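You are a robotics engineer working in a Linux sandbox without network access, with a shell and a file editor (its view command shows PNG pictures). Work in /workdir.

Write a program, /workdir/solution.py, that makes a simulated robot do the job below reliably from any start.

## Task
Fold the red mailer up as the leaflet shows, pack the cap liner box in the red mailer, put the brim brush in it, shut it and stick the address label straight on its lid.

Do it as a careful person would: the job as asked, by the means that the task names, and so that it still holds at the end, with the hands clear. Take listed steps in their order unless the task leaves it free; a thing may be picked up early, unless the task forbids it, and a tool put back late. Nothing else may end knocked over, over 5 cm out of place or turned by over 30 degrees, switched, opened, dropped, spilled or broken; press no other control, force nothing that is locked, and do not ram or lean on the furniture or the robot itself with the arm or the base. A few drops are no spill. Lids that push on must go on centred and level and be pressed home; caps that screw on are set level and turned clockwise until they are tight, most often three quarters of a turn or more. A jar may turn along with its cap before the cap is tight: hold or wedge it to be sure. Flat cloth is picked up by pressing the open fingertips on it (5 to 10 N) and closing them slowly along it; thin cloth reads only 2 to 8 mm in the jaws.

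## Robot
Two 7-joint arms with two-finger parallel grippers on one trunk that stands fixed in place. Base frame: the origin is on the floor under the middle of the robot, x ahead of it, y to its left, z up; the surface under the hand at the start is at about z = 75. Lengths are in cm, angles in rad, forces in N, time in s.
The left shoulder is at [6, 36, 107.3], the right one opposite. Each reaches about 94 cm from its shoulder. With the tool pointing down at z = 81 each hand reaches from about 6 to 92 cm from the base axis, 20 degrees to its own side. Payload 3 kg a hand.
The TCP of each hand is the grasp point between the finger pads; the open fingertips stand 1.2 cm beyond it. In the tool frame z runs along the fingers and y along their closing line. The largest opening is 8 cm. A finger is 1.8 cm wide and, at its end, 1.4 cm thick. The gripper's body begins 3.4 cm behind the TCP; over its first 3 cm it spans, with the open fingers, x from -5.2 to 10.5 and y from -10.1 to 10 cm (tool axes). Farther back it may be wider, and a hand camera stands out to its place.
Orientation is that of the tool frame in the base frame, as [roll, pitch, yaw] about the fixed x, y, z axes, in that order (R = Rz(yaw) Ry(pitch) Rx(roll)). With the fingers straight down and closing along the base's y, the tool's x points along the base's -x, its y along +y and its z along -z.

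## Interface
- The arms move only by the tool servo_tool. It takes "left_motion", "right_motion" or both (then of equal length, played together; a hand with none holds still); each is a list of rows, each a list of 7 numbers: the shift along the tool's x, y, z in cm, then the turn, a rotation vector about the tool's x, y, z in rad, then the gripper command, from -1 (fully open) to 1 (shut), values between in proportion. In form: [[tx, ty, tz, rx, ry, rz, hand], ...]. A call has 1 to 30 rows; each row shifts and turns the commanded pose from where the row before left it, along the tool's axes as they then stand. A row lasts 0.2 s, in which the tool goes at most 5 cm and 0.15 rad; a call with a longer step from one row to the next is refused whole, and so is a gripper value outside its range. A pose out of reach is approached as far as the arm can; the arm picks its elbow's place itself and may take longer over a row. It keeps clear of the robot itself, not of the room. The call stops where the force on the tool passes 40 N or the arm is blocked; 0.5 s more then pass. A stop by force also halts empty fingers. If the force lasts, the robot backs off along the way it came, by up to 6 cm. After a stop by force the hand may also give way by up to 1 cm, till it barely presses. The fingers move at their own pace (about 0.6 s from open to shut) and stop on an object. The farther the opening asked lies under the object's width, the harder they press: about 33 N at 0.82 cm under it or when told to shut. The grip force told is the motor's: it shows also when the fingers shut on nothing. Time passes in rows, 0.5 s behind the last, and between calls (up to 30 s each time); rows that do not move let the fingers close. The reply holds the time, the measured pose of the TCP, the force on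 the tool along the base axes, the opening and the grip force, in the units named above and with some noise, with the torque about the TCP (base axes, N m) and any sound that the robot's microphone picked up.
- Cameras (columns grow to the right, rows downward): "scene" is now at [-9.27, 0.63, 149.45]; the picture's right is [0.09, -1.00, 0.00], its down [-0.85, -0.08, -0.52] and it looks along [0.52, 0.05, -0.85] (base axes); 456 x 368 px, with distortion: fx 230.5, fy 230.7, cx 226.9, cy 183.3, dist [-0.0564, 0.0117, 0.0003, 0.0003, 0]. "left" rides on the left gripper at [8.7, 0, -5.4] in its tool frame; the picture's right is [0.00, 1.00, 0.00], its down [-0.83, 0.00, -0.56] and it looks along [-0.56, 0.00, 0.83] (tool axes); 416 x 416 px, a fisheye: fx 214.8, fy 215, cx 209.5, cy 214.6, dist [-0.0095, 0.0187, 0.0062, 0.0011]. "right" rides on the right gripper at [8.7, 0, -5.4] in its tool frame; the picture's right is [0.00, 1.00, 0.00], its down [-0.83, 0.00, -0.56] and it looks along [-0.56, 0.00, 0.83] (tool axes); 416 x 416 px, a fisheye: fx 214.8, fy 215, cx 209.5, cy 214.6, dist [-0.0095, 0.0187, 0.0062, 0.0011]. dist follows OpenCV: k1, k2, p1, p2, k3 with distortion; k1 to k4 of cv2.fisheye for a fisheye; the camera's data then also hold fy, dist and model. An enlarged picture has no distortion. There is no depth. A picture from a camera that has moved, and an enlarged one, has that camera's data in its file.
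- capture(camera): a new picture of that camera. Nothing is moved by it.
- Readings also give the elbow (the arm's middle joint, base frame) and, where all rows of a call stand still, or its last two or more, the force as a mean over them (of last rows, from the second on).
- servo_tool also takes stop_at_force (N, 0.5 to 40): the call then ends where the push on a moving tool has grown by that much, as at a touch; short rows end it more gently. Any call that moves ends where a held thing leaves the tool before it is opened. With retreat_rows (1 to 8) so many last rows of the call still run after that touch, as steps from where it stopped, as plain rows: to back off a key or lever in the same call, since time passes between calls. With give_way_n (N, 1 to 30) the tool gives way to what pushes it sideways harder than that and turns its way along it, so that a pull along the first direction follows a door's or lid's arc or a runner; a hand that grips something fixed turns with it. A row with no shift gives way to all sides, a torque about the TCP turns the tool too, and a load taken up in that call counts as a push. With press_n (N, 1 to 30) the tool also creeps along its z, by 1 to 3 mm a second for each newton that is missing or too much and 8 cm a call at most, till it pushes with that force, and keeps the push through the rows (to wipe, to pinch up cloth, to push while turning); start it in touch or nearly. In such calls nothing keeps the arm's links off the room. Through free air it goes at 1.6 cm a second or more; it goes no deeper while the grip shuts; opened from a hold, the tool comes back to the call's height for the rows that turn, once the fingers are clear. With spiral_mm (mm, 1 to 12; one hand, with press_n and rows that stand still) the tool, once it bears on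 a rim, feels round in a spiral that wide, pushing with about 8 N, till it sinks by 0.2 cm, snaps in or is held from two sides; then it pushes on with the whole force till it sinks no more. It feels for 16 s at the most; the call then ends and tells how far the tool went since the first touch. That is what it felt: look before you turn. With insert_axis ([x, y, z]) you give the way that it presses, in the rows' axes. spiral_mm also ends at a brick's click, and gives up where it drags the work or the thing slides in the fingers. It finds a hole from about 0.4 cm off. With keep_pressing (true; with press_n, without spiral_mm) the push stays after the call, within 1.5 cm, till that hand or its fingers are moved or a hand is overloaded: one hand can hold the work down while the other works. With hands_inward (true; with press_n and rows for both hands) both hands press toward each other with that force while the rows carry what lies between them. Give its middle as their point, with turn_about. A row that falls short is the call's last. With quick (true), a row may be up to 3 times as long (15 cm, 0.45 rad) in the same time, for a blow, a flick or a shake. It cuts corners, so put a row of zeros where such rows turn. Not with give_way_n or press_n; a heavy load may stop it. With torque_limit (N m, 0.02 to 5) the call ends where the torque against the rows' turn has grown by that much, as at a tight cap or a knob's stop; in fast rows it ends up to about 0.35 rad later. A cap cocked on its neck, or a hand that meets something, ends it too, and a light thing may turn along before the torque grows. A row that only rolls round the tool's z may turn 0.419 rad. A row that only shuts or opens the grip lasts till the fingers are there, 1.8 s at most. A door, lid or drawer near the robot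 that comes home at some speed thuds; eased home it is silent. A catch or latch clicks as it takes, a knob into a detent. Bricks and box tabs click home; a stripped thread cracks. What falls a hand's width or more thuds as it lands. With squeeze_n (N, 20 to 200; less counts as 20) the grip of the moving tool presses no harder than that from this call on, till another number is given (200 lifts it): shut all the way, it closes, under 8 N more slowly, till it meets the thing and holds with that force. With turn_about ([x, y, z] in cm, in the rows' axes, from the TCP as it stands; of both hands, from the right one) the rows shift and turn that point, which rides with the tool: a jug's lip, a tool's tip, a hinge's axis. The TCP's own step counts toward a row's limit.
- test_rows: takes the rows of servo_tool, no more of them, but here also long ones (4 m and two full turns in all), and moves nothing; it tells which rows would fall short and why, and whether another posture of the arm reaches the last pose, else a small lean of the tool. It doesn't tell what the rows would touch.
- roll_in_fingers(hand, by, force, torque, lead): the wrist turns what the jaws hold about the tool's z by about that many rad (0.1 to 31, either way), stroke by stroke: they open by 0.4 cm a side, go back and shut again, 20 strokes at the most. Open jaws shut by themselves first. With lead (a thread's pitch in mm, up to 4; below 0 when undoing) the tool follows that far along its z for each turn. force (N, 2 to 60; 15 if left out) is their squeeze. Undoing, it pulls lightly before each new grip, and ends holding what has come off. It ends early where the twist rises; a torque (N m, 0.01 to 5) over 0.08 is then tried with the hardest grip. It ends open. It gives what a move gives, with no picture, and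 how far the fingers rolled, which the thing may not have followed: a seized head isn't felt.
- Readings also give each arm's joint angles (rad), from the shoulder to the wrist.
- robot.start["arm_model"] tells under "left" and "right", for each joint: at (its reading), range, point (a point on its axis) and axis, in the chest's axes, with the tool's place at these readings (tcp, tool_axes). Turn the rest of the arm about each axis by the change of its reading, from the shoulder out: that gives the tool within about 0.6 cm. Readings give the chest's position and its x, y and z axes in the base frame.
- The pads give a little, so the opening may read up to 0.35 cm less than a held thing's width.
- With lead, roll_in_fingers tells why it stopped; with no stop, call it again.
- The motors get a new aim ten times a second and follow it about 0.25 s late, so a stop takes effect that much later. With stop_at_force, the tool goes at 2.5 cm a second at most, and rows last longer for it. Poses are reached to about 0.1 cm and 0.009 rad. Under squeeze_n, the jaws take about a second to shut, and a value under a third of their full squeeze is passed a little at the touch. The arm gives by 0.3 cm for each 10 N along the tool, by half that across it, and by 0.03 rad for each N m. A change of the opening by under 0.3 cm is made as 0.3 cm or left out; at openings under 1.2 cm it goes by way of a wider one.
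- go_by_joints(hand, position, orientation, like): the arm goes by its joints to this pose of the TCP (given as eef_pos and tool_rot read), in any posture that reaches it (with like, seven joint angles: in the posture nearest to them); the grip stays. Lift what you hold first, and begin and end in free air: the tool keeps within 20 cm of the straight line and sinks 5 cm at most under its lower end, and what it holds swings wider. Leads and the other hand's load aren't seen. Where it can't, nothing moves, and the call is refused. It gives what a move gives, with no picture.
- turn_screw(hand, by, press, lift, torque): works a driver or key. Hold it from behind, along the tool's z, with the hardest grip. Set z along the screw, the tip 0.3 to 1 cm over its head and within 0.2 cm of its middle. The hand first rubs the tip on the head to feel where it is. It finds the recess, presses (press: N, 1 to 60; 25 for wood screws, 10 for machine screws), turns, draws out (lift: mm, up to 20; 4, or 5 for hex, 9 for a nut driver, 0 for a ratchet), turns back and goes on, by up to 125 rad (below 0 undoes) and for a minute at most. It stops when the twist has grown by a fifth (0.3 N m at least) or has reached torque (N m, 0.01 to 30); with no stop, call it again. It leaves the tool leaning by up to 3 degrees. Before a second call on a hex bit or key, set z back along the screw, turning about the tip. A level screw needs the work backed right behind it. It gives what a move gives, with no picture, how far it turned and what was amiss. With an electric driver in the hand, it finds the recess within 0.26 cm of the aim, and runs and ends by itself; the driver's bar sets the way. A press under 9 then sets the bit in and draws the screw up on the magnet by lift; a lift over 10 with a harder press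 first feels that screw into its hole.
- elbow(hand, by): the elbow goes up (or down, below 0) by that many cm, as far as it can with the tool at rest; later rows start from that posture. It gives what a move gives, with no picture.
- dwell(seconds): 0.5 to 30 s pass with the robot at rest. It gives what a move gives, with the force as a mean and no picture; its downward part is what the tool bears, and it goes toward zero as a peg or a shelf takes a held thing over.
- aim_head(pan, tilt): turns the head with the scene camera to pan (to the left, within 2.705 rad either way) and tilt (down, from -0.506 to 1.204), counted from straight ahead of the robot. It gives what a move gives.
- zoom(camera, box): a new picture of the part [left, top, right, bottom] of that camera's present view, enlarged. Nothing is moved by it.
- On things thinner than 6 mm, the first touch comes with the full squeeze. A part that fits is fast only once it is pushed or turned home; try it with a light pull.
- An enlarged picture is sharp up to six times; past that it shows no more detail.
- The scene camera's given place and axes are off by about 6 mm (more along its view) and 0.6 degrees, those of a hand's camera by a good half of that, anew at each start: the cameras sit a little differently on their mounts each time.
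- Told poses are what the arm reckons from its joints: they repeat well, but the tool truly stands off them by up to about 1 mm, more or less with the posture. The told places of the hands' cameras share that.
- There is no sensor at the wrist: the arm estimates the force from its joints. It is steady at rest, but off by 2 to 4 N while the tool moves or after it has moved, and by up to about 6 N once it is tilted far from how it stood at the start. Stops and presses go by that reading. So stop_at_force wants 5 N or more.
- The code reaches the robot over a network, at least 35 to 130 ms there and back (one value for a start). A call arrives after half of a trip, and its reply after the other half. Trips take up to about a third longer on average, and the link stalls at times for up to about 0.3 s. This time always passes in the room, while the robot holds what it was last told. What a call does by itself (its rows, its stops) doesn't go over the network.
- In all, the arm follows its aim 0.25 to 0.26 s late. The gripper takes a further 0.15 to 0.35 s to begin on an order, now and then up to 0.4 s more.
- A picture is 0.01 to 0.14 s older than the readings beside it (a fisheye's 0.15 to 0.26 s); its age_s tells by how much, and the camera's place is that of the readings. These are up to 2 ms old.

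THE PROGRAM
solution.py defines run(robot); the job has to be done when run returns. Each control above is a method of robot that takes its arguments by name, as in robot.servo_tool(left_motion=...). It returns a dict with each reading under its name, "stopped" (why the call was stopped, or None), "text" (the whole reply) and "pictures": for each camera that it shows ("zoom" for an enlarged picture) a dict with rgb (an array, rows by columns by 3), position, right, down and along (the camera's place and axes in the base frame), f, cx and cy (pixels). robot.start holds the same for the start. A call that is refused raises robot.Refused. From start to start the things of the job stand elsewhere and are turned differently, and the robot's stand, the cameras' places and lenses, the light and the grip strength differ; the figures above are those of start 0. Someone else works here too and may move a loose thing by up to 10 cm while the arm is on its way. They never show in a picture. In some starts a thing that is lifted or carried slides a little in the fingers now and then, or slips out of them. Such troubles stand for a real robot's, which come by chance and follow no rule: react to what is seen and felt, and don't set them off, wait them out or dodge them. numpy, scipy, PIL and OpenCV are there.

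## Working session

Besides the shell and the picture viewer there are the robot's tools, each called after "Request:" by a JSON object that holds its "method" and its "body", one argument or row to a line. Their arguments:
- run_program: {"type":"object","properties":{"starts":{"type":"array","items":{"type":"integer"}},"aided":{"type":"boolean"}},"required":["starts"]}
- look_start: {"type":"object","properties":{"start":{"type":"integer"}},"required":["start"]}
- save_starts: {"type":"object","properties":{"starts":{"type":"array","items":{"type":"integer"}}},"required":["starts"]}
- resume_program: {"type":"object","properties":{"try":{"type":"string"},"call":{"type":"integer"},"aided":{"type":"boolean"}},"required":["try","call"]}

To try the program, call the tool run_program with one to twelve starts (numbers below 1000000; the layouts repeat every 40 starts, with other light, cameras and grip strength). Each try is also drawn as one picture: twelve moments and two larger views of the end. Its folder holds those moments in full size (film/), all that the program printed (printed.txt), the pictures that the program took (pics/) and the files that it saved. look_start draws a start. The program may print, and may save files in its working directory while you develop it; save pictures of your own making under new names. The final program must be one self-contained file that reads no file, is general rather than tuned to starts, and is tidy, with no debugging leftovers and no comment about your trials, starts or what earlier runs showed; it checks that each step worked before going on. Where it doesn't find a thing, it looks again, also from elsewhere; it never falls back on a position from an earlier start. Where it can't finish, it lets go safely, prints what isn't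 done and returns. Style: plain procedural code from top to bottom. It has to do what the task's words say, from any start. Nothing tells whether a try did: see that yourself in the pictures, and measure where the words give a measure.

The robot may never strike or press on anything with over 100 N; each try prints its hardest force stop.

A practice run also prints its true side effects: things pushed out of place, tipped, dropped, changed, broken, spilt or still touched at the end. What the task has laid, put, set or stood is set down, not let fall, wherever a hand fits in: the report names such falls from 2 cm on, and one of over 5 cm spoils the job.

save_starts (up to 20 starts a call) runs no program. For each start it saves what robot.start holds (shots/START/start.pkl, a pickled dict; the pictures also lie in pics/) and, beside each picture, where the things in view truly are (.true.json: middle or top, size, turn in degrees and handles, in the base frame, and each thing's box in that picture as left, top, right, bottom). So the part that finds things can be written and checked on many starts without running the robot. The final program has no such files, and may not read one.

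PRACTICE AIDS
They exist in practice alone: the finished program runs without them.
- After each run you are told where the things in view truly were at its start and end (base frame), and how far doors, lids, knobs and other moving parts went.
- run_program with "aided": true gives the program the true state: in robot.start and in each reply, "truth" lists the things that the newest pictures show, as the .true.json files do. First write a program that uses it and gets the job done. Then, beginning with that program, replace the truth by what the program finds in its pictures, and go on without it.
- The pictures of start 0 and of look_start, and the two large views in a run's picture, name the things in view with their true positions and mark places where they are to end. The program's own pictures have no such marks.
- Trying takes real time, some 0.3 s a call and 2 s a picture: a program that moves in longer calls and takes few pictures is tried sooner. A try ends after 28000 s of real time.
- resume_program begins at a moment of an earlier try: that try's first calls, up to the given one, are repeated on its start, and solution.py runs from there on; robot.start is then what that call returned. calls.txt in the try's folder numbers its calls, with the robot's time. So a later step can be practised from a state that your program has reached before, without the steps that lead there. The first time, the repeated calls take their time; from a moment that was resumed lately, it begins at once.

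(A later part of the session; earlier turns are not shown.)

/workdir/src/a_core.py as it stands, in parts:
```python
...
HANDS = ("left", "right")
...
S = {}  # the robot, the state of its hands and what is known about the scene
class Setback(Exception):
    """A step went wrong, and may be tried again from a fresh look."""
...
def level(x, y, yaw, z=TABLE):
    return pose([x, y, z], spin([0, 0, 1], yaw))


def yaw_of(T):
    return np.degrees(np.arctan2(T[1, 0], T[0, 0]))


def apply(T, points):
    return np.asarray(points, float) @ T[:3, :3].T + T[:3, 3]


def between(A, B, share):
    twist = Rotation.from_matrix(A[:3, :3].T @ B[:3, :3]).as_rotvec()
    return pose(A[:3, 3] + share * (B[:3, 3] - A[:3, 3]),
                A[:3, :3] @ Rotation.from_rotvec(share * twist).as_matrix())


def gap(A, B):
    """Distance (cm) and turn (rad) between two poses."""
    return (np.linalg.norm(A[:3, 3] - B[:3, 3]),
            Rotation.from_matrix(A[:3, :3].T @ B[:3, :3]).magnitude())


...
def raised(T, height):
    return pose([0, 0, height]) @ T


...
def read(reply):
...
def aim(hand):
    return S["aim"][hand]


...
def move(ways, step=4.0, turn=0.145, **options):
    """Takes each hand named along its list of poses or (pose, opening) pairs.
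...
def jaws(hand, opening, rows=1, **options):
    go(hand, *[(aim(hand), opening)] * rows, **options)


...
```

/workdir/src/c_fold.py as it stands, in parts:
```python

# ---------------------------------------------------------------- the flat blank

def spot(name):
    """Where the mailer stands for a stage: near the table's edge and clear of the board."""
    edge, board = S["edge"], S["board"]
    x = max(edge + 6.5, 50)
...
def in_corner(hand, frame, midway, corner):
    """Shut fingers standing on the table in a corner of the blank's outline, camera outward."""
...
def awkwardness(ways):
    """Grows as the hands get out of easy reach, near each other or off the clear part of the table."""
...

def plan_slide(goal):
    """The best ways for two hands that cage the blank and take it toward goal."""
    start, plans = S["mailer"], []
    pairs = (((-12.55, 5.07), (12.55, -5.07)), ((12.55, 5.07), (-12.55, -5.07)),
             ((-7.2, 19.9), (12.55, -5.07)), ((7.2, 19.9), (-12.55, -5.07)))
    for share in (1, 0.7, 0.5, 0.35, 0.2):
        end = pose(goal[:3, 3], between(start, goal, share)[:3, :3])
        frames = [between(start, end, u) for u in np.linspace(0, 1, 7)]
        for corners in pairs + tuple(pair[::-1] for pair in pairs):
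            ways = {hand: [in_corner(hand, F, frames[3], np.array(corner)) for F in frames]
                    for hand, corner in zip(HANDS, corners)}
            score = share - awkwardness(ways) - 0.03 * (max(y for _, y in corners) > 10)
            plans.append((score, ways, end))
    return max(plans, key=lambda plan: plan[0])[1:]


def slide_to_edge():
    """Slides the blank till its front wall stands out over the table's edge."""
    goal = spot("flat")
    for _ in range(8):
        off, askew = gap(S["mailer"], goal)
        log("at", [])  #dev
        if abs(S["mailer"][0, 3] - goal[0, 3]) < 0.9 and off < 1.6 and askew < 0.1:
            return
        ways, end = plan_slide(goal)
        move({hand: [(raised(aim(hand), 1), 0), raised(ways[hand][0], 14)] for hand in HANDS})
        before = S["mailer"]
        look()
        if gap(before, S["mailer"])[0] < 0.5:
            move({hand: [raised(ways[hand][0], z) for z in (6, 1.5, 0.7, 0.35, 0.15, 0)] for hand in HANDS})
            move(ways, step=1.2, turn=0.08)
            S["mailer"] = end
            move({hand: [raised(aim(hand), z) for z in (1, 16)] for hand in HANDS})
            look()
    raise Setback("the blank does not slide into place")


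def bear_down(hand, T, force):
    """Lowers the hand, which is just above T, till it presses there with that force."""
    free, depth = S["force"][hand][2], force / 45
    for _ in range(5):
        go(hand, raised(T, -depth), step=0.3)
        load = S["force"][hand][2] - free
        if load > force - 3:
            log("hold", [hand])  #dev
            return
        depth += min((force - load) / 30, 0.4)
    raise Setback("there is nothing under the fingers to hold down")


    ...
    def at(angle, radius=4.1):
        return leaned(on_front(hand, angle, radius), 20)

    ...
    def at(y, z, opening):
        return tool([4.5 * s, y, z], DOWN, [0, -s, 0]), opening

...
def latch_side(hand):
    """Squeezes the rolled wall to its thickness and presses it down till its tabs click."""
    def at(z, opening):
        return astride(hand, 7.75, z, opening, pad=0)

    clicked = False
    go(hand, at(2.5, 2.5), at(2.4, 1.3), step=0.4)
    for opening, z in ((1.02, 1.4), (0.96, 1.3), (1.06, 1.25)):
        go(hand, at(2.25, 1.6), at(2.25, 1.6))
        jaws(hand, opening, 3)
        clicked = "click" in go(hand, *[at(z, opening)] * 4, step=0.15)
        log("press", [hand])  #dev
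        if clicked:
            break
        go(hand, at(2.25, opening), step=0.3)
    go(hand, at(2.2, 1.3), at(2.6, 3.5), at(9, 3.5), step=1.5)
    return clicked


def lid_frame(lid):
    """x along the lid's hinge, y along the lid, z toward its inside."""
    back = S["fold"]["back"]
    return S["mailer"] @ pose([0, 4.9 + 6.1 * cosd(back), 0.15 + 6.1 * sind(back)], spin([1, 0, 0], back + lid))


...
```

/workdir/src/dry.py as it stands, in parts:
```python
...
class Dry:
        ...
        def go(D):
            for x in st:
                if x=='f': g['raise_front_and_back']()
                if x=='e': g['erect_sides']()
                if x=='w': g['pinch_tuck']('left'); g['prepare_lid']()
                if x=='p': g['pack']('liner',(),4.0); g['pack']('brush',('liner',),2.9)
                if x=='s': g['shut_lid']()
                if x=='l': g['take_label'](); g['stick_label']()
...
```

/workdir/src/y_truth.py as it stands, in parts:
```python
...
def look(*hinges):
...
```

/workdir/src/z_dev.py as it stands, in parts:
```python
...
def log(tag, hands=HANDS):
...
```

```bash
cd /workdir; cat src/d_pack.py; cat src/y_truth.py; cat src/z_dev.py
```

```text
# ---------------------------------------------------------------- packing

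def hand_points(opening):
    """Points on the outside of a gripper and its camera, in the tool's frame."""
    points = [(x, y, z) for x in (-2.2, 0, 2.2) for y in np.linspace(-10.2, 10.2, 11) for z in (-3.5, -6, -9)]
    points += [(x, y, z) for x in (7.4, 9.4, 11.4) for y in (-2.1, 2.1) for z in (-4.6, -8.2)]
    points += [(-5.2, y, z) for y in (-1.6, 1.6) for z in (-5, -8.5)]
    points += [(x, s * (opening / 2 + y), z) for x in (-0.9, 0.9) for s in (-1, 1) for y, z in ((0, 1.2), (1.4, 1.2), (2.6, -2.4))]
    return np.array(points)


def room(T, opening, blocks):
    """How near a hand that comes in along its fingers to T gets to any (frame, size) block."""
    points = np.vstack([apply(drawn_back(T, d), hand_points(opening)) for d in (0, 1, 2, 3.5, 5)])
    nearest = np.inf
    for frame, size in blocks:
        outside = np.abs(apply(np.linalg.inv(frame), points)) - np.array(size) / 2
        nearest = min(nearest, np.where(outside.max(1) > 0, np.linalg.norm(outside.clip(0), axis=1), outside.max(1)).min())
    return nearest


def plan_pick(name, packed):
    """The hand and the grasp that keep best clear of the other things and within reach."""
    length, width, height = SIZE[name]
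    end, slant = (3.8, 21) if name == "liner" else (0, 0)
    blocks = [(raised(S[other], -SIZE[other][2] / 2), SIZE[other]) for other in ("liner", "brush") if other not in (name, *packed)]
    blocks += [(S["label"] @ pose([0, 4.0, -3.75]), (12, 11.8, 7.5)), (S["label"] @ pose([0, -1.5, -0.3]), (10.5, 0.9, 0.6)),
               (S["label"], SIZE["label"]), (S["mailer"] @ pose([0, 0, 3.2]), (17, 10.2, 6.4))]
    plans = []
    for hand in HANDS:
        for flip in (0, 180):
            foot = S[name] @ pose([0, 0, -height], spin([0, 0, 1], flip))
            natural = foot[:2, 0] @ unit([-1, -SIGN[hand]])
            for tilt in (0, -5, 5, -10, 10):
                lowest = (width / 2 + 2.35) * abs(sind(tilt)) + 0.9 * sind(slant)
                along = spin([1, 0, 0], tilt) @ [-sind(slant), 0, -cosd(slant)]
                T = tool([end, -0.05 * tilt, max(0.25 + lowest, 0.7)], along, spin([1, 0, 0], tilt) @ [0, -1, 0], foot)
                wrist = drawn_back(T, 20)[:2, 3]
                over = apply(S["mailer"], [SIGN[hand] * end, -2, 0])[:2]
                reach = max(np.linalg.norm(place - SHOULDER[hand]) for place in (wrist, over))
                score = (min(room(T, width + 2, blocks), 1.2) - 0.02 * abs(tilt) - 0.02 * reach
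                         - 0.5 * max(reach - 77, 0) - 10 * max(-0.1 - natural, 0))
                plans.append((score, hand, T, end))
    say("plan", name, [(round(p[0], 2), p[1]) for p in sorted(plans, key=lambda plan: -plan[0])[:3]])  #dev
    return max(plans, key=lambda plan: plan[0])[1:]


def pack(name, packed, height):
    """Takes a thing across its width and sets it down in the mailer with the fingertips at height."""
    width = SIZE[name][1]
    hand, T, end = plan_pick(name, packed)
    s = SIGN[hand]
    go(OTHER[hand], tool([SIGN[OTHER[hand]] * 24, -4, 26], DOWN, [0, s, 0]) if hand == "right" else
       tool([S["edge"] + 4, S["board"] - 42, TABLE + 28], DOWN, [-1, 0, 0], np.eye(4)))
    travel(hand, drawn_back(T, 12), width + 2, 0)
    look_at(name, hand)
    go(hand, drawn_back(T, 4), step=3)
    go(hand, T, step=1.2)
    jaws(hand, 0, 6, squeeze_n=20)
    log("gripped", [hand])  #dev
    go(hand, drawn_back(T, 3), drawn_back(T, 11), step=2)
    goal = tool([s * end, 0.35, height], [0, sind(7), -cosd(7)], [0, -s, 0])
    travel(hand, drawn_back(goal, 9), 0, 1)
    look()
    go(hand, goal, step=1)
    log("down", [hand])  #dev
    jaws(hand, width + 0.6, 4, squeeze_n=200)
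    go(hand, drawn_back(goal, 9), step=1.5)
    S[name] = S["mailer"] @ pose([0, 0.35, 2.0 if name == "liner" else 3.8])
    park(hand)
    look()


# ---------------------------------------------------------------- the label

def nipping(frame, y, z, pitch=32):
    """Fingertips at (0, y, z) of frame, pointing along its y and down, one above the other."""
    return tool([0, y, z], [0, cosd(pitch), -sind(pitch)], [0, -sind(pitch), -cosd(pitch)], frame)


def facing_robot(T, height):
    """Straight down over the place of T, the camera toward the robot."""
    return tool([*T[:2, 3], TABLE + height], DOWN, [0, 1, 0], np.eye(4))


def take_label(pitch=50):
    """Lifts the end that stands out from the feeder, pinches it and peels the label off."""
    def under(angle, opening):
        end = nipping(S["label"], -1.95 - 2.3 * cosd(angle), 2.3 * sind(angle), pitch)
        return end @ pose([0, -opening / 2, 1.36]), opening

    above = nipping(S["label"], -6, 11, pitch)
    go("right", (raised(aim("right"), max(TABLE + 24 - aim("right")[2, 3], 0)), 4), facing_robot(above, 22), above)
    go("right", nipping(S["label"], -4.5, 4, pitch))
    look_at("label", "right")
    go("right", nipping(S["label"], -4.5, -0.3, pitch), under(-10, 4), step=1)
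    go("right", *[under(a, np.interp(a, [0, pitch], [4, 1.2])) for a in np.linspace(0, pitch, 5)], step=0.5)
    go("right", (under(pitch, 0)[0], 0), (under(pitch, 0)[0], 0))
    log("nipped", ["right"])  #dev
    go("right", *[nipping(S["label"], y, z, pitch) for y, z in ((-2.4, 1.4), (-2.2, 2.5), (-1.9, 4), (-1.9, 6))], step=0.6)
    go("right", nipping(S["label"], -4, 14, pitch), step=2)
    log("peeled", ["right"])  #dev
    if S["label"][0, 1] < 0.5:
        go("right", facing_robot(aim("right"), 24))


def stick_label():
    """Rolls the label onto the lid from its far end, pins it, lets go and presses it on."""
    target = S["mailer"] @ pose([2.7, 0.17, 6.4])

    def laid(length):
        free = 7 - length
        slope = 32 + 5 * free / 7
        return nipping(target, 4.25 - length - free * cosd(slope), free * sind(slope))

    def dab(x, y, z):
        out = unit([-1, 1, 0])
        return tool([x, y, z + 0.41 + 0.035 * (y - 3)], -out * sind(28) - [0, 0, cosd(28)], [out[1], -out[0], 0])

    go("right", raised(laid(0), 7), step=3)
    look()
    go("right", raised(laid(0), 1), step=2)
    go("right", *map(laid, (0, 1.5, 3, 4.5)), step=0.4)
    travel("left", dab(2.2, 3, 7.4), 0, 2)
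    go("left", dab(2.2, 3, 6.0), step=0.3)
    log("pin")  #dev
    held = aim("right")
    go("right", (shifted(held, [0, 0.3, 0.5]), 1.2))
    go("right", shifted(held, [0, -3.5, 0.5]), step=0.4)
    go("right", shifted(held, [8, -6, 8]))
    for y in (3.6, 2.2, 0.8, -0.6, -2, -3.2):
        go("left", raised(aim("left"), 1.2), dab(2.7, y, 7.2), dab(2.7, y, 6.4), dab(2.7, y, 6.0), step=1)
        log("dab", ["left"])  #dev
    lift_off("left", 6)
    park("left", "right")
    look()


# ---------------------------------------------------------------- the job

def run(robot):
    S.update(robot=robot, at={}, force={}, width={})
    read(robot.start)
    S.update(aim=dict(S["at"]), opening=dict(S["width"]))
    survey()
    raise_front_and_back()
    erect_sides()
    prepare_lid()
    pack("liner", (), 4.0)
    pack("brush", ("liner",), 2.9)
    shut_lid()
    take_label()
    stick_label()


# ---------------------------------------------------------------- truth in place of vision
SIZE = {"liner": (10.5, 4.5, 1.7), "brush": (9, 3.2, 1.8), "label": (6, 8.5, 0)}
PICS = True


def project(pic, P):
    P = np.asarray(P, float) - np.asarray(pic["position"])
    return np.array([pic["f"] * (P @ pic["right"]) / (P @ pic["along"]) + pic["cx"], pic["f"] * (P @ pic["down"]) / (P @ pic["along"]) + pic["cy"]])


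def snap(cam):
    r = S["robot"].capture(camera=cam); take_truth(r)
    return r["pictures"][cam]


def scene_zoom(P, half):
    u, v = np.clip(project(S["scene"], P), half, [456 - half, 368 - half])
    r = S["robot"].zoom(camera="scene", box=[int(x) for x in (u - half, v - half, u + half, v + half)]); take_truth(r)
    return r["pictures"]["zoom"]


def survey():
    take_truth(S["robot"].start)
    S["scene"] = S["robot"].start["pictures"]["scene"]
    S["mailer"] = true_mailer(); S["fold"] = {k: 0.0 for k in ABB}
    for k in NAMES: S[k] = true_thing(k)
    r = min(LAY, key=lambda r: np.hypot(r[0] - S["mailer"][0, 3], r[1] - S["mailer"][1, 3]) + np.hypot(r[3] - S["liner"][0, 3], r[4] - S["liner"][1, 3]) / 10)
    S["edge"] = E = r[2]; B = level(r[3], r[4], r[5])
    c = apply(B, [[i * 7.5, j * 16.5, 0] for i in (-1, 1) for j in (-1, 1)])[:, :2]; c = c[np.argsort(-c[:, 1])[:2]]; c = c[np.argsort(c[:, 0])]
    S["board"] = float(max(np.interp([E + 1, E + 19], c[:, 0], c[:, 1])))
    say("edge", E, "board", round(S["board"], 1))
    middle = apply(S["mailer"], [0, 3, 0])
    for k, (dx, dy, yaw, z) in enumerate(((-10, 17, 0, 30), (-3, 20, 45, 22), (0, 22, 90, 26))):
        move({h: [tool(middle + [dx, -SIGN[h] * dy, z], DOWN, spin([0, 0, 1], SIGN[h] * yaw) @ [0, 1, 0], np.eye(4))] for h in HANDS})
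        look()
    log("surveyed", [])


def look(*hinges):
    wait(0.5); take_truth(S["last"])
    if PICS:
        views = {h: snap(h) for h in HANDS}
        views["scene"] = scene_zoom(apply(S["mailer"], [0, 5, 3]), 70)
        keep("look", views, hinges=hinges)
    log("look", [])
    S["mailer"] = true_mailer()
    S["fold"].update(true_folds())


def look_at(name, hand):
    wait(0.5); take_truth(S["last"])
    if PICS:
        keep(name, {hand: snap(hand), "scene": scene_zoom(S[name][:3, 3], 45)})
    say("look_at", name, fmt((np.linalg.inv(S[name]) @ true_thing(name))[:3, 3], 2))


_run = run


def run(robot):
    try:
        _run(Tape(robot, *REPLAY))
    except Setback as e:
        import traceback
        log("SETBACK " + str(e)); say(" < ".join(f"{f.name}:{f.lineno}" for f in traceback.extract_tb(e.__traceback__)[::-1][:4]))
    for k in NAMES:
        D = np.linalg.inv(true_mailer()) @ true_thing(k); say(k, fmt(D[:3, 3], 2), round(yaw_of(D), 1))
    say(" ".join(f"{ABB[k]}={v:.0f}" for k, v in true_folds().items()))


# ---------------------------------------------------------------- development only
import pickle
SHORT = {"front wall": "front", "back wall": "back", "lid": "lid", "tuck flap": "tuck"}
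for _h in HANDS:
    SHORT.update({f"{_h} lid wing": _h + " wing", f"{_h} front ear": _h + " front ear", f"{_h} back ear": _h + " back ear",
                  f"{_h} outer wall": _h + " outer", f"{_h} wall top": _h + " top", f"{_h} inner wall": _h + " inner"})
ABB = {"front": "F", "back": "B", "lid": "lid", "tuck": "tuck"}
for _h in HANDS:
    ABB.update({f"{_h} {a}": _h[0].upper() + b for a, b in (("wing", "w"), ("front ear", "f"), ("back ear", "b"), ("outer", "o"), ("top", "t"), ("inner", "i"))})
NAMES = {"liner": "cap liner box", "brush": "brim brush", "label": "address label"}
TRUTH = {}


def say(*a):
    with open("log.txt", "a") as f: print(*a, file=f)


def fmt(v, n=1):
    return "[" + ",".join(f"{x:.{n}f}" for x in np.ravel(v)) + "]"


def take_truth(r):
    for t in r.get("truth") or []: TRUTH[t["name"]] = t


def true_folds():
    return {v: TRUTH["red mailer " + k]["now"] for k, v in SHORT.items() if "red mailer " + k in TRUTH}


def true_mailer():
    m = TRUTH["red mailer"]
    return level(*m["centre"][:2], m["yaw"])


def true_thing(k):
    t = TRUTH[NAMES[k]]
    return level(*t["centre"][:2], t["yaw"], np.mean(t["foot_top_z"]) if k == "label" else t["foot_top_z"][1])


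def heard(r):
    take_truth(r)
    for line in r["text"].split("\n"):
        if "click" in line or "thud" in line or "crack" in line: say("  >>", S["call"], line[:80])
    for k in r:
        if k.startswith(("left hand", "right hand")): say("  !!", S["call"], k, r[k][:110])
    if r["stopped"]: say("  STOP", S["call"], r["stopped"][:110])
    with open("track.txt", "a") as f:
        print(r["time"], *[x for h in HANDS for x in r[h + "_joint angles"]], file=f)


def log(tag, hands=HANDS):
    r = S["last"]; take_truth(r); Fi = np.linalg.inv(S["mailer"])
    s = f"[{tag}] #{S.get('call')} "
    for h in hands:
        s += f"{h[0].upper()}{fmt((Fi @ S['at'][h] @ [0, 0, 1.2, 1])[:3])} f{fmt(Fi[:3, :3] @ S['force'][h], 0)} w{S['width'][h]} "
    if "red mailer" in TRUTH:
        D = Fi @ true_mailer(); m = TRUTH["red mailer"]
        s += f"d{fmt(D[:2, 3], 2)}{yaw_of(D):.1f} " + (f"tilt{m['tilt']} " if (m.get("tilt") or 0) > 1 else "")
        now = true_folds(); old = S.setdefault("logged", {})
            if abs(v - old.get(k, 0)) > 1.5: s += f"{ABB[k]}={v:.0f} "; old[k] = v
    say(s)


def keep(kind, views, **more):
    for v in views.values():
        v["rgb"] = np.ascontiguousarray(v["rgb"])
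    n = S["kept"] = S.get("kept", 0) + 1
    state = {k: S[k] for k in ("mailer", "edge", "board", "liner", "brush", "label") if k in S}
    pickle.dump(dict(kind=kind, views=views, truth=dict(TRUTH), at=dict(S["at"]), width=dict(S["width"]), time=S["last"]["time"],
                     q={h: S["last"][h + "_joint angles"] for h in HANDS}, fold=dict(S.get("fold", {})), **state, **more), open(f"look{n:02d}.pkl", "wb"))


class Tape:
    """records the replies; replays those of an earlier try up to the resumed call"""
    def __init__(s, robot, path=None, upto=0):
        s.robot, s.Refused, s.old, s.n, s.upto = robot, robot.Refused, [], 0, upto
        if path:
            import glob
            with open(glob.glob(f"/workdir/runs/{path}*/tape.pkl")[0], "rb") as f:
                for _ in range(upto + 1): s.old.append(pickle.load(f))
        s.out = open("tape.pkl", "wb")
        s.start = s.pass_on("start", {}, lambda: robot.start)

    def pass_on(s, name, kw, call):
        if s.old:
            was, _, reply = s.old.pop(0)
            assert was == name, (s.n, was, name)
            for p in (reply.get("pictures") or {}).values(): p["rgb"] = cv2.imdecode(p["rgb"], 1)
            if not s.old: say("--- resumed")
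        else:
            reply = call()
        copy = dict(reply); copy["pictures"] = {k: dict(p, rgb=cv2.imencode(".png", p["rgb"])[1]) for k, p in (reply.get("pictures") or {}).items()}
        pickle.dump((name, kw, copy), s.out); s.out.flush(); S["call"] = s.n; s.n += 1
        return reply

    def __getattr__(s, name):
        return lambda **kw: s.pass_on(name, kw, lambda: getattr(s.robot, name)(**kw))


REPLAY = (None, 0)
```

```bash
cd /workdir; cat ll; cat tape; cat show; for r in 076_start6 076_start33 076_start7; do echo $r; cat runs/$r*/log.txt | cut -c1-170 | head -40; done; cat src/dry.py
```

```text
#!/bin/bash
# ll N [pattern] : logs of the last N runs without the plain look lines
for d in $(ls -d /workdir/runs/* | tail -$1); do echo "== $(basename $d) $(tail -1 $d/calls.txt | cut -c1-14)"; grep -E "${2:-.}" $d/log.txt | grep -vE '^\[(look|at|surveyed)\] #[0-9]+ d\[-?0\.[01][0-9],-?0\.[01][0-9]\]-?[01]\.0 $'| cut -c1-200; done; date +%T
#!/usr/bin/env python3
# tape RUN a b : calls a..b of a try
import sys,glob,pickle,numpy as np
g={}; exec(open('/workdir/src/a_core.py').read()+open('/workdir/src/z_dev.py').read(),g); fmt=g['fmt']
f=open(glob.glob(f'/workdir/runs/{sys.argv[1]}*/tape.pkl')[0],'rb'); old={}
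for i in range(int(sys.argv[3])+1):
    try: name,kw,r=pickle.load(f)
    except EOFError: break
    g['take_truth'](r); now=g['true_folds'](); ch=' '.join(f"{g['ABB'][k]}={v:.0f}" for k,v in now.items() if abs(v-old.get(k,0))>1.5); old.update({k:v for k,v in now.items() if abs(v-old.get(k,0))>1.5})
    if i<int(sys.argv[2]) or name in('capture','zoom'): continue
    F=g['true_mailer'](); Fi=np.linalg.inv(F); s=f"{i} {name[:5]} n{len(kw.get('left_motion') or kw.get('right_motion') or [])} "
    for h in g['HANDS']:
        if len(sys.argv)>4 and h[0] not in sys.argv[4]: continue
        T=g['pose'](r[h+'_eef_pos'],g['Rotation'].from_euler('xyz',r[h+'_tool_rot']).as_matrix())
        s+=f"{h[0].upper()}{'*' if h+'_motion' in kw else ''}{fmt((Fi@T@[0,0,1.2,1])[:3])} f{fmt(Fi[:3,:3]@r[h+'_wrist_force'],0)} m{fmt(Fi[:3,:3]@r[h+'_ft_torque'],1)} w{r[h+'_width']} "
    print(s,f"@{fmt(F[:2,3])}{g['yaw_of'](F):.0f}",ch)
#!/usr/bin/env python3
# show RUN i j k ... : the views of saved looks side by side
import sys,glob,pickle,cv2,numpy as np
d=glob.glob(f'/workdir/runs/{sys.argv[1]}*')[0]; ims=[]
for i in sys.argv[2:]:
    L=pickle.load(open(f'{d}/look{int(i):02d}.pkl','rb'))
    row=[cv2.resize(L['views'][k]['rgb'],(330,330),interpolation=cv2.INTER_AREA) if k in L['views'] else np.zeros((330,330,3),np.uint8) for k in ('left','scene','right')]
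    im=np.hstack(row); cv2.putText(im,f"{i} t{L['time']}",(335,16),0,0.5,(255,255,0),1); ims.append(im)
if len(ims)>3:
    ims=[cv2.resize(x,(750,250),interpolation=cv2.INTER_AREA) for x in ims]; ims+=[np.zeros_like(ims[0])]*(len(ims)%2); ims=[np.hstack(ims[i:i+2]) for i in range(0,len(ims),2)]
cv2.imwrite('/workdir/m.png',np.vstack(ims)[...,::-1])
076_start6
edge 40.0 board -2.1
[look] #5 d[0.00,0.00]-0.0 
[look] #10 d[0.00,0.00]-0.0 
[look] #15 d[0.00,0.00]-0.0 
[surveyed] #15 d[0.00,0.00]-0.0 
[at] #15 d[0.00,0.00]-0.0 
[look] #20 d[0.00,0.00]-0.0 
[look] #27 d[0.01,1.20]3.0 
[at] #27 d[-0.00,0.00]-0.0 
[look] #32 d[-0.00,0.00]-0.0 
[look] #39 d[0.01,1.20]3.0 
[at] #39 d[-0.00,0.00]-0.0 
[look] #44 d[-0.00,0.00]-0.0 
[look] #51 d[-0.09,1.20]3.0 
[at] #51 d[0.00,0.00]-0.0 
[look] #56 d[0.00,0.00]-0.0 
[look] #63 d[0.01,1.20]3.0 
[at] #63 d[-0.00,0.00]-0.0 
[look] #68 d[-0.00,0.00]-0.0 
[look] #75 d[0.01,1.20]3.0 
[at] #75 d[-0.00,0.00]-0.0 
[look] #80 d[-0.00,0.00]-0.0 
[look] #87 d[0.01,1.20]3.0 
[at] #87 d[-0.00,0.00]-0.0 
[look] #92 d[-0.00,0.00]-0.0 
[look] #99 d[0.01,1.20]3.0 
[at] #99 d[-0.00,0.00]-0.0 
[look] #104 d[-0.00,0.00]-0.0 
[look] #111 d[0.01,1.10]3.0 
[SETBACK the blank does not slide into place] #111 L[-13.5,6.4,16.1] f[-0,0,1] w0.0 R[13.4,-8.6,16.2] f[1,0,0] w0.0 d[0.00,0.00]-0.0 
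slide_to_edge:303 < raise_front_and_back:443 < run:897 < run:1078
liner [34.46,19.32,2.50] 172.0
brush [35.45,26.78,2.60] 172.0
label [33.08,8.38,8.30] 172.0
F=-0 B=-0 Lw=0 Lf=-0 Lb=0 Lo=-0 Lt=0 Li=0 Rw=0 Rf=0 Rb=0 Ro=0 Rt=0 Ri=0
076_start33
edge 50.0 board -16.5
[look] #5 d[0.00,-0.00]0.0 
[look] #10 d[0.00,-0.00]0.0 
[look] #15 d[0.00,-0.00]0.0 
[surveyed] #15 d[0.00,-0.00]0.0 
[at] #15 d[0.00,-0.00]0.0 
[look] #20 d[0.00,-0.00]0.0 
[look] #27 d[-0.17,1.20]3.0 
[at] #27 d[-0.00,0.00]-0.0 
[look] #32 d[-0.00,0.00]-0.0 
[look] #39 d[-0.17,1.20]3.0 
[at] #39 d[-0.00,0.00]-0.0 
[look] #44 d[-0.00,0.00]-0.0 
[look] #51 d[-0.17,1.20]3.0 
[at] #51 d[-0.00,0.00]-0.0 
[look] #56 d[-0.00,0.00]-0.0 
[look] #63 d[-0.17,1.20]3.0 
[at] #63 d[-0.00,0.00]-0.0 
[look] #68 d[-0.00,0.00]-0.0 
[look] #75 d[-0.17,1.20]3.0 
[at] #75 d[-0.00,0.00]-0.0 
[look] #80 d[-0.00,0.00]-0.0 
[look] #87 d[-0.17,1.20]3.0 
[at] #87 d[-0.00,0.00]-0.0 
[look] #92 d[-0.00,0.00]-0.0 
[look] #99 d[-0.17,1.20]3.0 
[at] #99 d[-0.00,0.00]-0.0 
[look] #104 d[-0.00,0.00]-0.0 
[look] #111 d[-0.17,1.20]3.0 
[SETBACK the blank does not slide into place] #111 L[-13.4,6.4,16.1] f[-1,0,-0] w0.0 R[13.6,-8.7,16.2] f[2,-0,0] w0.0 d[-0.00,0.00]-0.0 
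slide_to_edge:303 < raise_front_and_back:443 < run:897 < run:1078
liner [32.87,8.19,2.50] -7.0
brush [32.09,0.82,2.60] -7.0
label [34.25,19.23,8.30] -7.0
F=-0 B=-0 lid=-0 tuck=-0 Lw=0 Lf=-0 Lb=0 Lo=-0 Lt=0 Li=0 Rf=0 Rb=0 Ro=0 Rt=0 Ri=0
076_start7
edge 50.0 board -0.9
[look] #5 d[0.00,0.00]0.0 
[look] #10 d[0.00,0.00]0.0 
[look] #15 d[0.00,0.00]0.0 
[surveyed] #15 d[0.00,0.00]0.0 
[at] #15 d[0.00,0.00]0.0 
[look] #20 d[0.00,0.00]0.0 
[look] #27 d[1.73,-0.31]2.8 
[at] #27 d[0.00,-0.00]-0.0 
[look] #32 d[0.00,-0.00]-0.0 
[look] #39 d[0.30,-0.06]1.6 
[at] #39 d[0.00,0.00]-0.0 
[look] #44 d[0.00,0.00]-0.0 
[look] #51 d[-0.62,0.02]2.2 
[at] #51 d[0.00,0.00]-0.0 
[look] #56 d[0.00,0.00]-0.0 
  !! 57 right hand out of reach, approached as far as the arm can row 4 (row 4: the arm is stretched; short by 1.2 cm and 0.0 rad)
[SETBACK a hand could not go its way] #57 L[-13.9,6.9,1.7] f[1,1,-0] w0.0 R[13.9,-7.0,2.8] f[0,-2,-1] w0.0 d[0.00,0.00]-0.0 
move:184 < slide_to_edge:298 < raise_front_and_back:443 < run:897
liner [16.41,-29.41,2.50] -71.0
brush [9.34,-31.80,2.60] -71.0
label [26.83,-25.86,8.30] -71.0
F=0 B=-0 lid=-0 tuck=0 Lw=0 Lf=0 Lb=0 Lo=-1 Lt=-0 Li=-0 Rw=0 Rf=0 Rb=0 Ro=-0 Rt=0 Ri=0
"""kinematic dry run over layouts: reach, arm-arm distance, clearance from the things"""
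import sys; sys.path.insert(0,'/workdir/dev')
import geo, pickle, numpy as np
from survey import things
from laytab import LAY
def load(*files):
    g={}; exec(''.join(open('/workdir/src/'+f).read() for f in files),g); return g
class Dry:
    def __init__(s,n,g):
        s.g=g; s.start=pickle.load(open(f'/workdir/shots/{n}/start.pkl','rb')); s.H=g['HANDS']
        s.q={h:np.array(s.start[h+'_joint angles']) for h in s.H}; s.T={h:geo.fk(h,s.q[h])[0] for h in s.H}; s.w={h:8 for h in s.H}; s.t=0; s.rep={}; s.start=s.reply(); s.skip=False
    def reply(s):
        r={'stopped':None,'time':round(s.t,1),'text':'click'}
        for h in s.H:
            r[h+'_eef_pos']=s.T[h][:3,3].tolist(); r[h+'_tool_rot']=geo.Rot.from_matrix(s.T[h][:3,:3]).as_euler('xyz').tolist(); r[h+'_width']=max(s.w[h],0.3)
            r[h+'_wrist_force']=[0,0,20 if s.T[h][2,3]<82.4 and abs(s.T[h][2,2])<0.3 else 0]
        return r
    def put(s,kind,val,what):
        f=sys._getframe(); 
        while f.f_code.co_name in ('put','servo_tool','move','go','jaws','travel','park','lift_off','let_go','carry','hold_down','<lambda>'): 
            last=f; f=f.f_back
        k=(f.f_code.co_name+'.'+last.f_code.co_name,kind)
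        if k not in s.rep or val<s.rep[k][0]: s.rep[k]=(round(val,1),what,f.f_lineno)
    def servo_tool(s,left_motion=None,right_motion=None,**kw):
        M={'left':left_motion,'right':right_motion}; n=len(left_motion or right_motion); S=s.g['S']
        for i in range(n):
            for h,m in M.items():
                if m:
                    r=m[i]; assert np.linalg.norm(r[:3])<=5 and np.linalg.norm(r[3:6])<=0.15
                    s.T[h]=s.T[h]@geo.pose(r[:3],geo.Rot.from_rotvec(r[3:6]).as_matrix()); s.w[h]=(1-r[6])*4
                    s.q[h],e=geo.ik_up(h,s.T[h],s.q[h],25); e=e[0]+20*e[1]
                    if e>0.15: s.put('MISS'+h[0].upper(),-e,'q'+''.join(str(j+1) for j,(q,(a,b)) in enumerate(zip(s.q[h],geo.AM[h]['range'])) if min(q-a,b-q)<0.02))
                    elif s.q[h][3]>2.95: s.put('tight'+h[0].upper(),-s.q[h][3]*10,'')
                    elif s.q[h][3]<0.75: s.put('far'+h[0].upper(),s.q[h][3],'')
            s.t+=0.2
            if i%2 and i<n-1: continue
            sp={h:geo.spheres(h,s.q[h],s.w[h]) for h in s.H}
            d=geo.apart(sp['left'],sp['right'])
            if d[0]<(2.5 if d[1]>3 else 0.5): s.put('near',d[0],d[1:])
            for h in s.H:
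                if not M[h]: continue
                for name,(F,size) in s.obs.items():
                    if name in ('liner','brush') and (s.g['gap'](S[name],F)[0]>3 or sys._getframe(3).f_code.co_name=='pack' or sys._getframe(2).f_code.co_name=='pack'): continue
                    b=sp[h] if name not in ('table','label','board') else sp[h][sp[h][:,4]>0]
                    o=np.abs((b[:,:3]-F[:3,3])@F[:3,:3])-np.array(size)/2; dd=np.linalg.norm(o.clip(0),axis=1)-b[:,3]; k=dd.argmin()
                    if dd[k]<0.6 and not(name in('liner','brush') and dd[k]>-0.8 and s.w[h]<4.6): s.put(h[0].upper()+':'+name,dd[k],int(b[k,4]))
        s.t+=0.6
        return s.reply()
    def dwell(s,seconds): s.t+=seconds; return s.reply()
def setup(n,patch=None):
    g=load('a_core.py','c_fold.py','d_pack.py'); S=g['S']; D=Dry(n,g); T=things(n); level=g['level']; pose=g['pose']
    g['SIZE']={'liner':(10.5,4.5,1.7),'brush':(9,3.2,1.8),'label':(6,8.5,0)}
    for k in ('fmt','log','say','heard','look','look_at'): g[k]=lambda *a,**k:None
    g['bear_down']=lambda h,T,f: g['go'](h,T)
    def survey():
        m=T['red mailer']; S['mailer']=level(*m['centre'][:2],m['yaw']); r=LAY[n]; S['edge']=E=r[2]; B=level(r[3],r[4],r[5])
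        c=g['apply'](B,[[i*7.5,j*16.5,0] for i in (-1,1) for j in (-1,1)])[:,:2]; c=c[np.argsort(-c[:,1])[:2]]; c=c[np.argsort(c[:,0])]
        S['board']=bl=float(max(np.interp([E+1,E+19],c[:,0],c[:,1])))
        for k,name in (('liner','cap liner box'),('brush','brim brush'),('label','address label')): t=T[name]; S[k]=level(*t['centre'][:2],t['yaw'],np.mean(t['foot_top_z']) if k=='label' else t['foot_top_z'][1])
        S['fold']={k:0 for k in ('front','back','lid','tuck')}
        D.obs={'table':(pose([E+50,0,74]),(100,300,2)),'board':(B@pose([0,0,.4]),(15,33,.8)),'feeder':(S['label']@pose([0,4,-3.75]),(12,11.8,7.5)),'label':(S['label'],(6,8.5,.1)),
          'liner':(S['liner']@pose([0,0,-.85]),(10.5,4.5,1.7)),'brush':(S['brush']@pose([0,0,-.9]),(9,3.2,1.8)),'cap':(pose([E+39,bl+63,80.4]),(40,24,10.8)),'leaflet':(pose([E+44,bl+15,75],g['spin']([0,1,0],30))@pose([5,0,15]),(10,44,34))}
        g['park']('left','right') if 0 else None
    g['survey']=survey
    if patch: patch(g)
    return g,D
def one(n,patch=None):
    g,D=setup(n,patch)
    import os
    only=os.environ.get('ONLY')
    if only:
        S=g['S']; S.update(robot=D,at={},force={},width={}); g['read'](D.start); S.update(aim=dict(S['at']),opening=dict(S['width'])); g['survey']()
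        st=only.split(',')
        if st[0]!='f':
            S['mailer']=g['spot']('crease' if st[0]=='e' else 'erect'); S['fold'].update(front=85,back=85)
            g['move']({h:[g['parked'](h)] for h in g['HANDS']}); D.rep={}
        if st[0] in 'psl' : S['fold'].update(lid=-59,tuck=55,back=90)
        def go(D):
            for x in st:
                if x=='f': g['raise_front_and_back']()
                if x=='e': g['erect_sides']()
                if x=='w': g['pinch_tuck']('left'); g['prepare_lid']()
                if x=='p': g['pack']('liner',(),4.0); g['pack']('brush',('liner',),2.9)
                if x=='s': g['shut_lid']()
                if x=='l': g['take_label'](); g['stick_label']()
        g['run']=go
    try: g['run'](D)
    except g['Setback'] as e: D.rep['end','setback']=(0,str(e),0)
    return f"{n} E{g['S']['edge']:.0f} bl{g['S']['board']:.0f} t{D.t:.0f}: "+' | '.join(f"{k[0]} {k[1]} {v[0]} {v[1]}" for k,v in D.rep.items())
if __name__=='__main__':
    from multiprocessing import Pool
    import collections
    d=collections.defaultdict(list)
    for l in Pool(2).imap(one,[int(a) for a in sys.argv[1:]] or range(40)):
        n=l.split()[0]
        for it in l.split(': ',1)[1].strip().split(' | '):
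            p=it.split(' ',3)
            if len(p)>=3: d[p[0].split('.')[0],p[1]].append((float(p[2]),n,p[3] if len(p)>3 else ''))
    for k,v in d.items():
        v.sort(); seen=[]; v=[x for x in v if x[1] not in seen and not seen.append(x[1])]
        print(*k,len(v),' '.join(f"{n}:{x}{w if i==0 else ''}" for i,(x,n,w) in enumerate(v[:7])))
```

```bash
cd /workdir; grep -hE "cage|press\]|CLICK|>>" runs/074_start11*/log.txt runs/076_start3_*/log.txt runs/076_start3/log.txt 2>/dev/null | cut -c1-150; cat dev/laytab.py | head -c 1800; ls dev runs | head -80; sed -n 1,60p dev/lib.py
```

```text
[cage] t=283.5 L[-7.2,-1.2,3.2] f[-0,1,3] w2.75 d[-0.10,0.00]0.0 Lb=89 Lo=90 Lt=90 Li=61 
  >> 291.6 heard: click
[press] t=291.6 L[-7.8,-1.1,1.9] f[-3,-3,14] w1.15 d[0.10,0.10]0.0 B=86 Lt=83 Li=97 
CLICK True
[cage] t=323.8 R[7.2,-1.3,3.4] f[-0,0,3] w2.75 d[0.01,0.30]-0.0 tuck=-1 Rf=89 Rb=89 Ro=89 Rt=99 Ri=50 
[press] t=331.2 R[7.6,-1.2,2.7] f[5,-6,18] w1.67 d[0.01,0.40]-0.0 lid=4 Rt=78 Ri=89 
[press] t=338.6 R[7.7,-1.1,2.2] f[1,-3,12] w1.21 d[-0.09,0.50]-0.0 Rt=70 Ri=106 
  >> 346.8 heard: click
[press] t=346.8 R[7.7,-1.1,1.9] f[-1,-3,10] w1.12 d[-0.19,0.50]-0.0 Rt=84 Ri=96 
CLICK True
[press] t=535.4 L[0.5,-3.6,6.3] f[-1,-1,8] w7.52 R[7.7,0.1,7.2] f[-0,-1,10] w7.0 d[0.10,-0.20]1.0 lid=92 tuck=88 
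[cage] #175 L[-7.2,-1.1,3.3] f[-0,-1,3] w2.75 d[0.00,0.00]0.0 Lf=89 Lb=91 Lo=89 Lt=82 Li=69 
[press] #179 L[-7.8,-1.1,2.0] f[-5,-1,12] w1.13 d[0.10,0.00]0.0 Lt=70 Li=108 
[press] #184 L[-7.8,-1.1,1.9] f[-3,-2,15] w1.0 d[0.20,0.00]0.0 Lt=76 Li=103 
  >> 188 heard: click
[press] #188 L[-7.8,-1.1,1.9] f[-3,-4,16] w1.16 d[0.20,0.00]0.0 Lb=90 Lt=80 Li=99 
CLICK True
[cage] #209 R[7.2,-1.1,3.3] f[2,-0,4] w2.65 d[0.00,0.40]0.0 B=89 tuck=-1 Rf=90 Rb=90 Ro=90 Rt=99 Ri=51 
[press] #213 R[7.6,-1.1,2.6] f[5,-5,25] w1.9 d[0.10,0.40]1.0 Rt=84 Ri=81 
[press] #217 R[7.7,-1.0,2.2] f[7,-3,17] w1.36 d[-0.10,0.50]0.0 Rt=71 Ri=103 
  >> 221 heard: click
[press] #221 R[7.8,-1.1,1.9] f[5,-2,11] w1.16 d[-0.20,0.50]0.0 Rt=83 Ri=96 
CLICK True
[press] #325 L[0.5,-3.5,6.2] f[-0,-2,6] w7.49 R[8.0,0.0,7.2] f[-3,-3,16] w6.98 d[0.00,-0.00]-0.0 lid=92 tuck=88 
LAY = [(61.0, 16.4, 40.0, 60.8, -14.9, -86.0), (60.9, 20.9, 45.0, 68.1, -10.3, -74.0), (63.2, 31.0, 45.0, 67.7, -2.6, -84.0), (49.7, 20.3, 35.0, 57.8, -9.0, -84.0), (54.1, 22.5, 40.0, 58.1, -12.3, -90.0), (55.2, 20.4, 40.0, 63.2, -14.5, -77.0), (59.9, 22.1, 40.0, 64.2, -11.0, 85.0), (67.1, 25.5, 50.0, 72.8, -7.9, -82.0), (59.4, 11.0, 45.0, 64.5, -27.9, -84.0), (62.3, 19.3, 45.0, 69.6, -9.2, -91.0), (56.0, 16.2, 45.0, 68.9, -18.3, -85.0), (62.9, 29.5, 50.0, 74.2, -3.5, -85.0), (54.5, 14.4, 40.0, 61.0, -18.8, -74.0), (55.5, 21.4, 45.0, 57.2, -20.3, 179.0), (56.4, 24.1, 45.0, 67.1, -5.1, -91.0), (62.4, 25.9, 50.0, 72.0, -6.6, -80.0), (61.6, 15.0, 45.0, 64.9, -19.2, -93.0), (58.3, 14.5, 40.0, 62.0, -19.9, -91.0), (52.1, 23.6, 35.0, 54.1, -9.9, -87.0), (65.5, 15.6, 50.0, 73.8, -16.5, -92.0), (56.0, 14.3, 45.0, 67.6, -17.7, -91.0), (66.3, 10.9, 50.0, 75.3, -21.3, -101.0), (48.9, 15.1, 35.0, 57.3, -16.5, -82.0), (53.1, 20.2, 40.0, 59.1, -15.0, -93.0), (51.2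, 18.6, 35.0, 56.3, -17.0, -90.0), (54.7, 5.4, 40.0, 64.4, -23.1, -93.0), (59.1, 19.3, 45.0, 69.3, -12.7, -84.0), (57.8, 26.4, 40.0, 61.7, -4.0, -83.0), (44.8, 5.6, 35.0, 56.0, -28.4, -94.0), (56.1, 30.8, 40.0, 60.8, -4.1, -79.0), (56.1, 10.9, 35.0, 58.6, -21.1, -80.0), (47.6, 28.2, 35.0, 55.0, -8.8, -88.0), (57.0, 14.2, 40.0, 62.1, -20.3, -72.0), (63.9, 7.2, 50.0, 74.1, -25.1, -94.0), (62.5, 24.2, 50.0, 71.0, -11.2, -85.0), (62.6, 17.8, 45.0, 63.2, -15.8, -89.0), (56.3, 17.3, 45.0, 63.9, -17.5, 90.0), (56.9, 17.1, 40.0, 62.9, -16.7, -101.0), (59.4, 13.7, 40.0, 61.4, -19.3, -92.0), (53.1, 14.1, 35.0, 44.7, -27.8, 178.0)]
def layout():
    m = S['truth']['red mailer']['centre']; r = min(LAY, key=lambda r: np.hypot(r[0]-m[0], r[1]-m[1]))
    S['edge'] = r[2]; S['board'] = pose([r[3], r[4], 75], rot([0, 0, 1], r[5]))
    c = npdev:
dr
dry.py
e1.py
e10.py
e11.py
e12.py
e13.py
e14.py
e15.py
e16.py
e2.py
e3.py
e4.py
e5.py
e6.py
e7.py
e8.py
e9.py
geo.py
lay.pkl
lay.py
lay0.png
lay1.png
laytab.py
lib.py
mk
ortho.png
reach.py
s1.py
s2.py
s3.py
s4.py
sim.py
survey.py
t1.py
t2.py
t3.py
tq
ts
v1.py
v2.py
v3.py

runs:
003_start0
004_start0
005_start0
006_start12
007_start12
008_start12
009_start12
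010_start12
011_start12
012_start12
013_start12
014_start12
015_start12
016_start12
017_start12
018_start12
019_start12
020_start12
021_start12
022_start12
023_start12
024_start12
025_start12
026_start12
027_start12
028_start12
029_start12
030_start12
031_start12
032_start12
033_start12
034_start12
035_start12
036_start12
037_start12
import time, re
import cv2
import numpy as np
from scipy.spatial.transform import Rotation as Rot
from PIL import Image

S = {}
class Halt(Exception): pass
SIDES = ("left", "right")

def unit(v):
    v = np.asarray(v, float)
    return v / np.linalg.norm(v)

def rot(axis, deg):
    return Rot.from_rotvec(unit(axis) * np.radians(deg)).as_matrix()

def pose(p, R):
    T = np.eye(4); T[:3, :3] = R; T[:3, 3] = p
    return T

def axes(z, y):
    z = unit(z); y = np.asarray(y, float); y = unit(y - z * (y @ z))
    return np.column_stack([np.cross(y, z), y, z])

def note(r):
    S["last"] = r
    for line in r.get("text", "").split("\n"):
        if "click" in line or "thud" in line or "crack" in line: say("  >>", line[:100])
    for h in SIDES:
        if h + "_eef_pos" in r:
            S[h] = pose(r[h + "_eef_pos"], Rot.from_euler("xyz", r[h + "_tool_rot"]).as_matrix())
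    for t in r.get("truth", []) or []:
        S.setdefault("truth", {})[t["name"]] = t
    return r

def begin(robot):
    S["robot"] = robot
    note(robot.start)
    S["cmd"] = {h: S[h].copy() for h in SIDES}
    S["grip"] = {h: float(np.clip(1 - robot.start[h + "_width"] / 4, -1, 1)) if robot.start[h + "_gripper_force"] < 10 else 1.0 for h in SIDES}

def between(A, B, s):
    w = Rot.from_matrix(A[:3, :3].T @ B[:3, :3]).as_rotvec()
    return pose(A[:3, 3] + s * (B[:3, 3] - A[:3, 3]), A[:3, :3] @ Rot.from_rotvec(w * s).as_matrix())

def gap(A, B):
    return np.linalg.norm(A[:3, 3] - B[:3, 3]), Rot.from_matrix(A[:3, :3].T @ B[:3, :3]).magnitude()

def row(A, B, g):
    D = np.linalg.inv(A) @ B
    return [*map(float, D[:3, 3]), *map(float, Rot.from_matrix(D[:3, :3]).as_rotvec()), float(g)]

def move(left=None, right=None, step=3.0, turn=0.13, lgrip=None, rgrip=None, again=1, **kw):
    """ways: a pose, or a list of poses or (pose, opening) pairs"""
    ways = {}
    for h, w, g in (("left", left, lgrip), ("right", right, rgrip)):
        if g is not None:
            S["grip"][h] = 1 - g / 4
            if w is None: w = S["cmd"][h]
```

```bash
cd /workdir/src; python - <<'E'
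import re
s=open('c_fold.py').read()
a=s.index('def plan_slide(goal):'); b=s.index('def bear_down(')
s=s[:a]+'''def plan_slide(goal):
    """The best ways for two hands that cage the blank and take it toward goal.

    The fingers go a little farther than the blank should, for the play in their cage.
    """
    start, plans = S["mailer"], []
    pairs = (((-12.55, 5.07), (12.55, -5.07)), ((12.55, 5.07), (-12.55, -5.07)),
             ((-7.2, 19.9), (12.55, -5.07)), ((7.2, 19.9), (-12.55, -5.07)))
    turn = yaw_of(np.linalg.inv(start) @ goal)
    for share in (1, 0.7, 0.5, 0.35, 0.2):
        end = level(*goal[:2, 3], yaw_of(start) + share * turn + np.clip(turn, -2.5, 2.5))
        if share < 1:
            toward_board = end[1, 3] - apply(end, OUTLINE)[:, 1].min()
            end[1, 3] = S["board"] + max(toward_board + 3, 18)
        shift = end[:3, 3] - start[:3, 3]
        end[:3, 3] += 0.8 * shift / max(np.linalg.norm(shift), 1)
        frames = [between(start, end, u) for u in np.linspace(0, 1, 7)]
        for corners in pairs + tuple(pair[::-1] for pair in pairs):
            ways = {hand: [in_corner(hand, F, frames[3], np.array(corner)) for F in frames]
                    for hand, corner in zip(HANDS, corners)}
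            score = share - awkwardness(ways) - 0.03 * (max(y for _, y in corners) > 10)
            plans.append((score, ways, end))
    return max(plans, key=lambda plan: plan[0])[1:]


def slide_to_edge():
    """Slides the blank till its front wall stands out over the table's edge."""
    goal = spot("flat")
    for _ in range(8):
        overhang = S["edge"] - apply(S["mailer"], [5.5, -11, 0])[0]
        log(f"at {overhang:.1f} {S['mailer'][1, 3] - goal[1, 3]:.1f} {yaw_of(S['mailer']):.0f}", [])  #dev
        if 2.4 < overhang < 4.5 and abs(S["mailer"][1, 3] - goal[1, 3]) < 1.8 and gap(S["mailer"], goal)[1] < 0.12:
            return
        ways, end = plan_slide(goal)
        move({hand: [(raised(aim(hand), 1), 0), raised(ways[hand][0], 14)] for hand in HANDS})
        before = S["mailer"]
        look()
        if gap(before, S["mailer"])[0] < 0.5:
            move({hand: [raised(ways[hand][0], z) for z in (6, 1.5, 0.7, 0.35, 0.15, 0)] for hand in HANDS})
            move(ways, step=1.2, turn=0.08)
            S["mailer"] = end
            move({hand: [raised(aim(hand), z) for z in (1, 16)] for hand in HANDS})
            look()
    raise Setback("the blank does not slide into place")


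'''+s[b:]
a=s.index('    clicked = False\n'); b=s.index('def lid_frame')
s=s[:a]+'''    words = go(hand, at(2.5, 2.5), at(2.4, 1.3), step=0.4)
    for opening, z in ((1.06, 1.35), (0.98, 1.3), (1.08, 1.25), (1.14, 1.2), (1.0, 1.15), (1.1, 1.1)):
        words += go(hand, at(2.25, 1.6), at(2.25, 1.6))
        words += jaws(hand, opening, 3)
        words += go(hand, *[at(z, opening)] * 4, step=0.15)
        log("press", [hand])  #dev
        if "click" in words:
            break
        words += go(hand, at(2.25, opening), step=0.3)
    words += go(hand, at(2.2, 1.3), at(2.6, 3.5), at(9, 3.5), step=1.5)
    return "click" in words


'''+s[b:]
s=s.replace('''# ---------------------------------------------------------------- the flat blank
''','''# ---------------------------------------------------------------- the flat blank

OUTLINE = [(s * x, y, 0) for s in (-1, 1) for x, y in ((10.1, -11), (21.45, -4.35), (21.45, 4.35), (12.5, 18.1), (6.8, 26.1))]

''')
open('c_fold.py','w').write(s)
s=open('a_core.py').read()
s=s.replace("    go(hand, *[(aim(hand), opening)] * rows, **options)","    return go(hand, *[(aim(hand), opening)] * rows, **options)")
open('a_core.py','w').write(s)
E
OMP_NUM_THREADS=1 ONLY=f python dry.py; ./mk
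```

```text
swing_base near 27 7:-8.7(5, 4) 11:-4.0 15:-2.4 2:-2.1 34:-1.5 14:-1.2 27:-0.1
crease_back near 39 28:-0.5(1, 5) 8:0.1 32:0.3 12:0.5 25:0.5 30:0.5 17:0.6
lift_front near 28 7:-8.2(5, 4) 34:1.2 1:1.4 11:1.4 8:1.5 10:1.6 13:1.6
slide_to_edge L:cap 7 2:-1.72 29:-1.5 11:-0.5 30:-0.5 32:0.4 7:0.4 24:0.6
slide_to_edge near 1 7:-0.5(5, 4)
slide_to_edge farR 1 7:0.2
slide_to_edge MISSR 1 7:-16.1q
lift_front MISSR 1 7:-20.1q
swing_base MISSR 1 7:-16.3q
raise_front_and_back MISSR 1 7:-9.8q
slide_to_edge R:feeder 2 9:0.12 36:0.2
swing_base farR 1 10:0.7
crease_front tightL 3 27:-29.7 29:-29.7 31:-29.5
crease_front near 1 28:2.3(4, 5)
```

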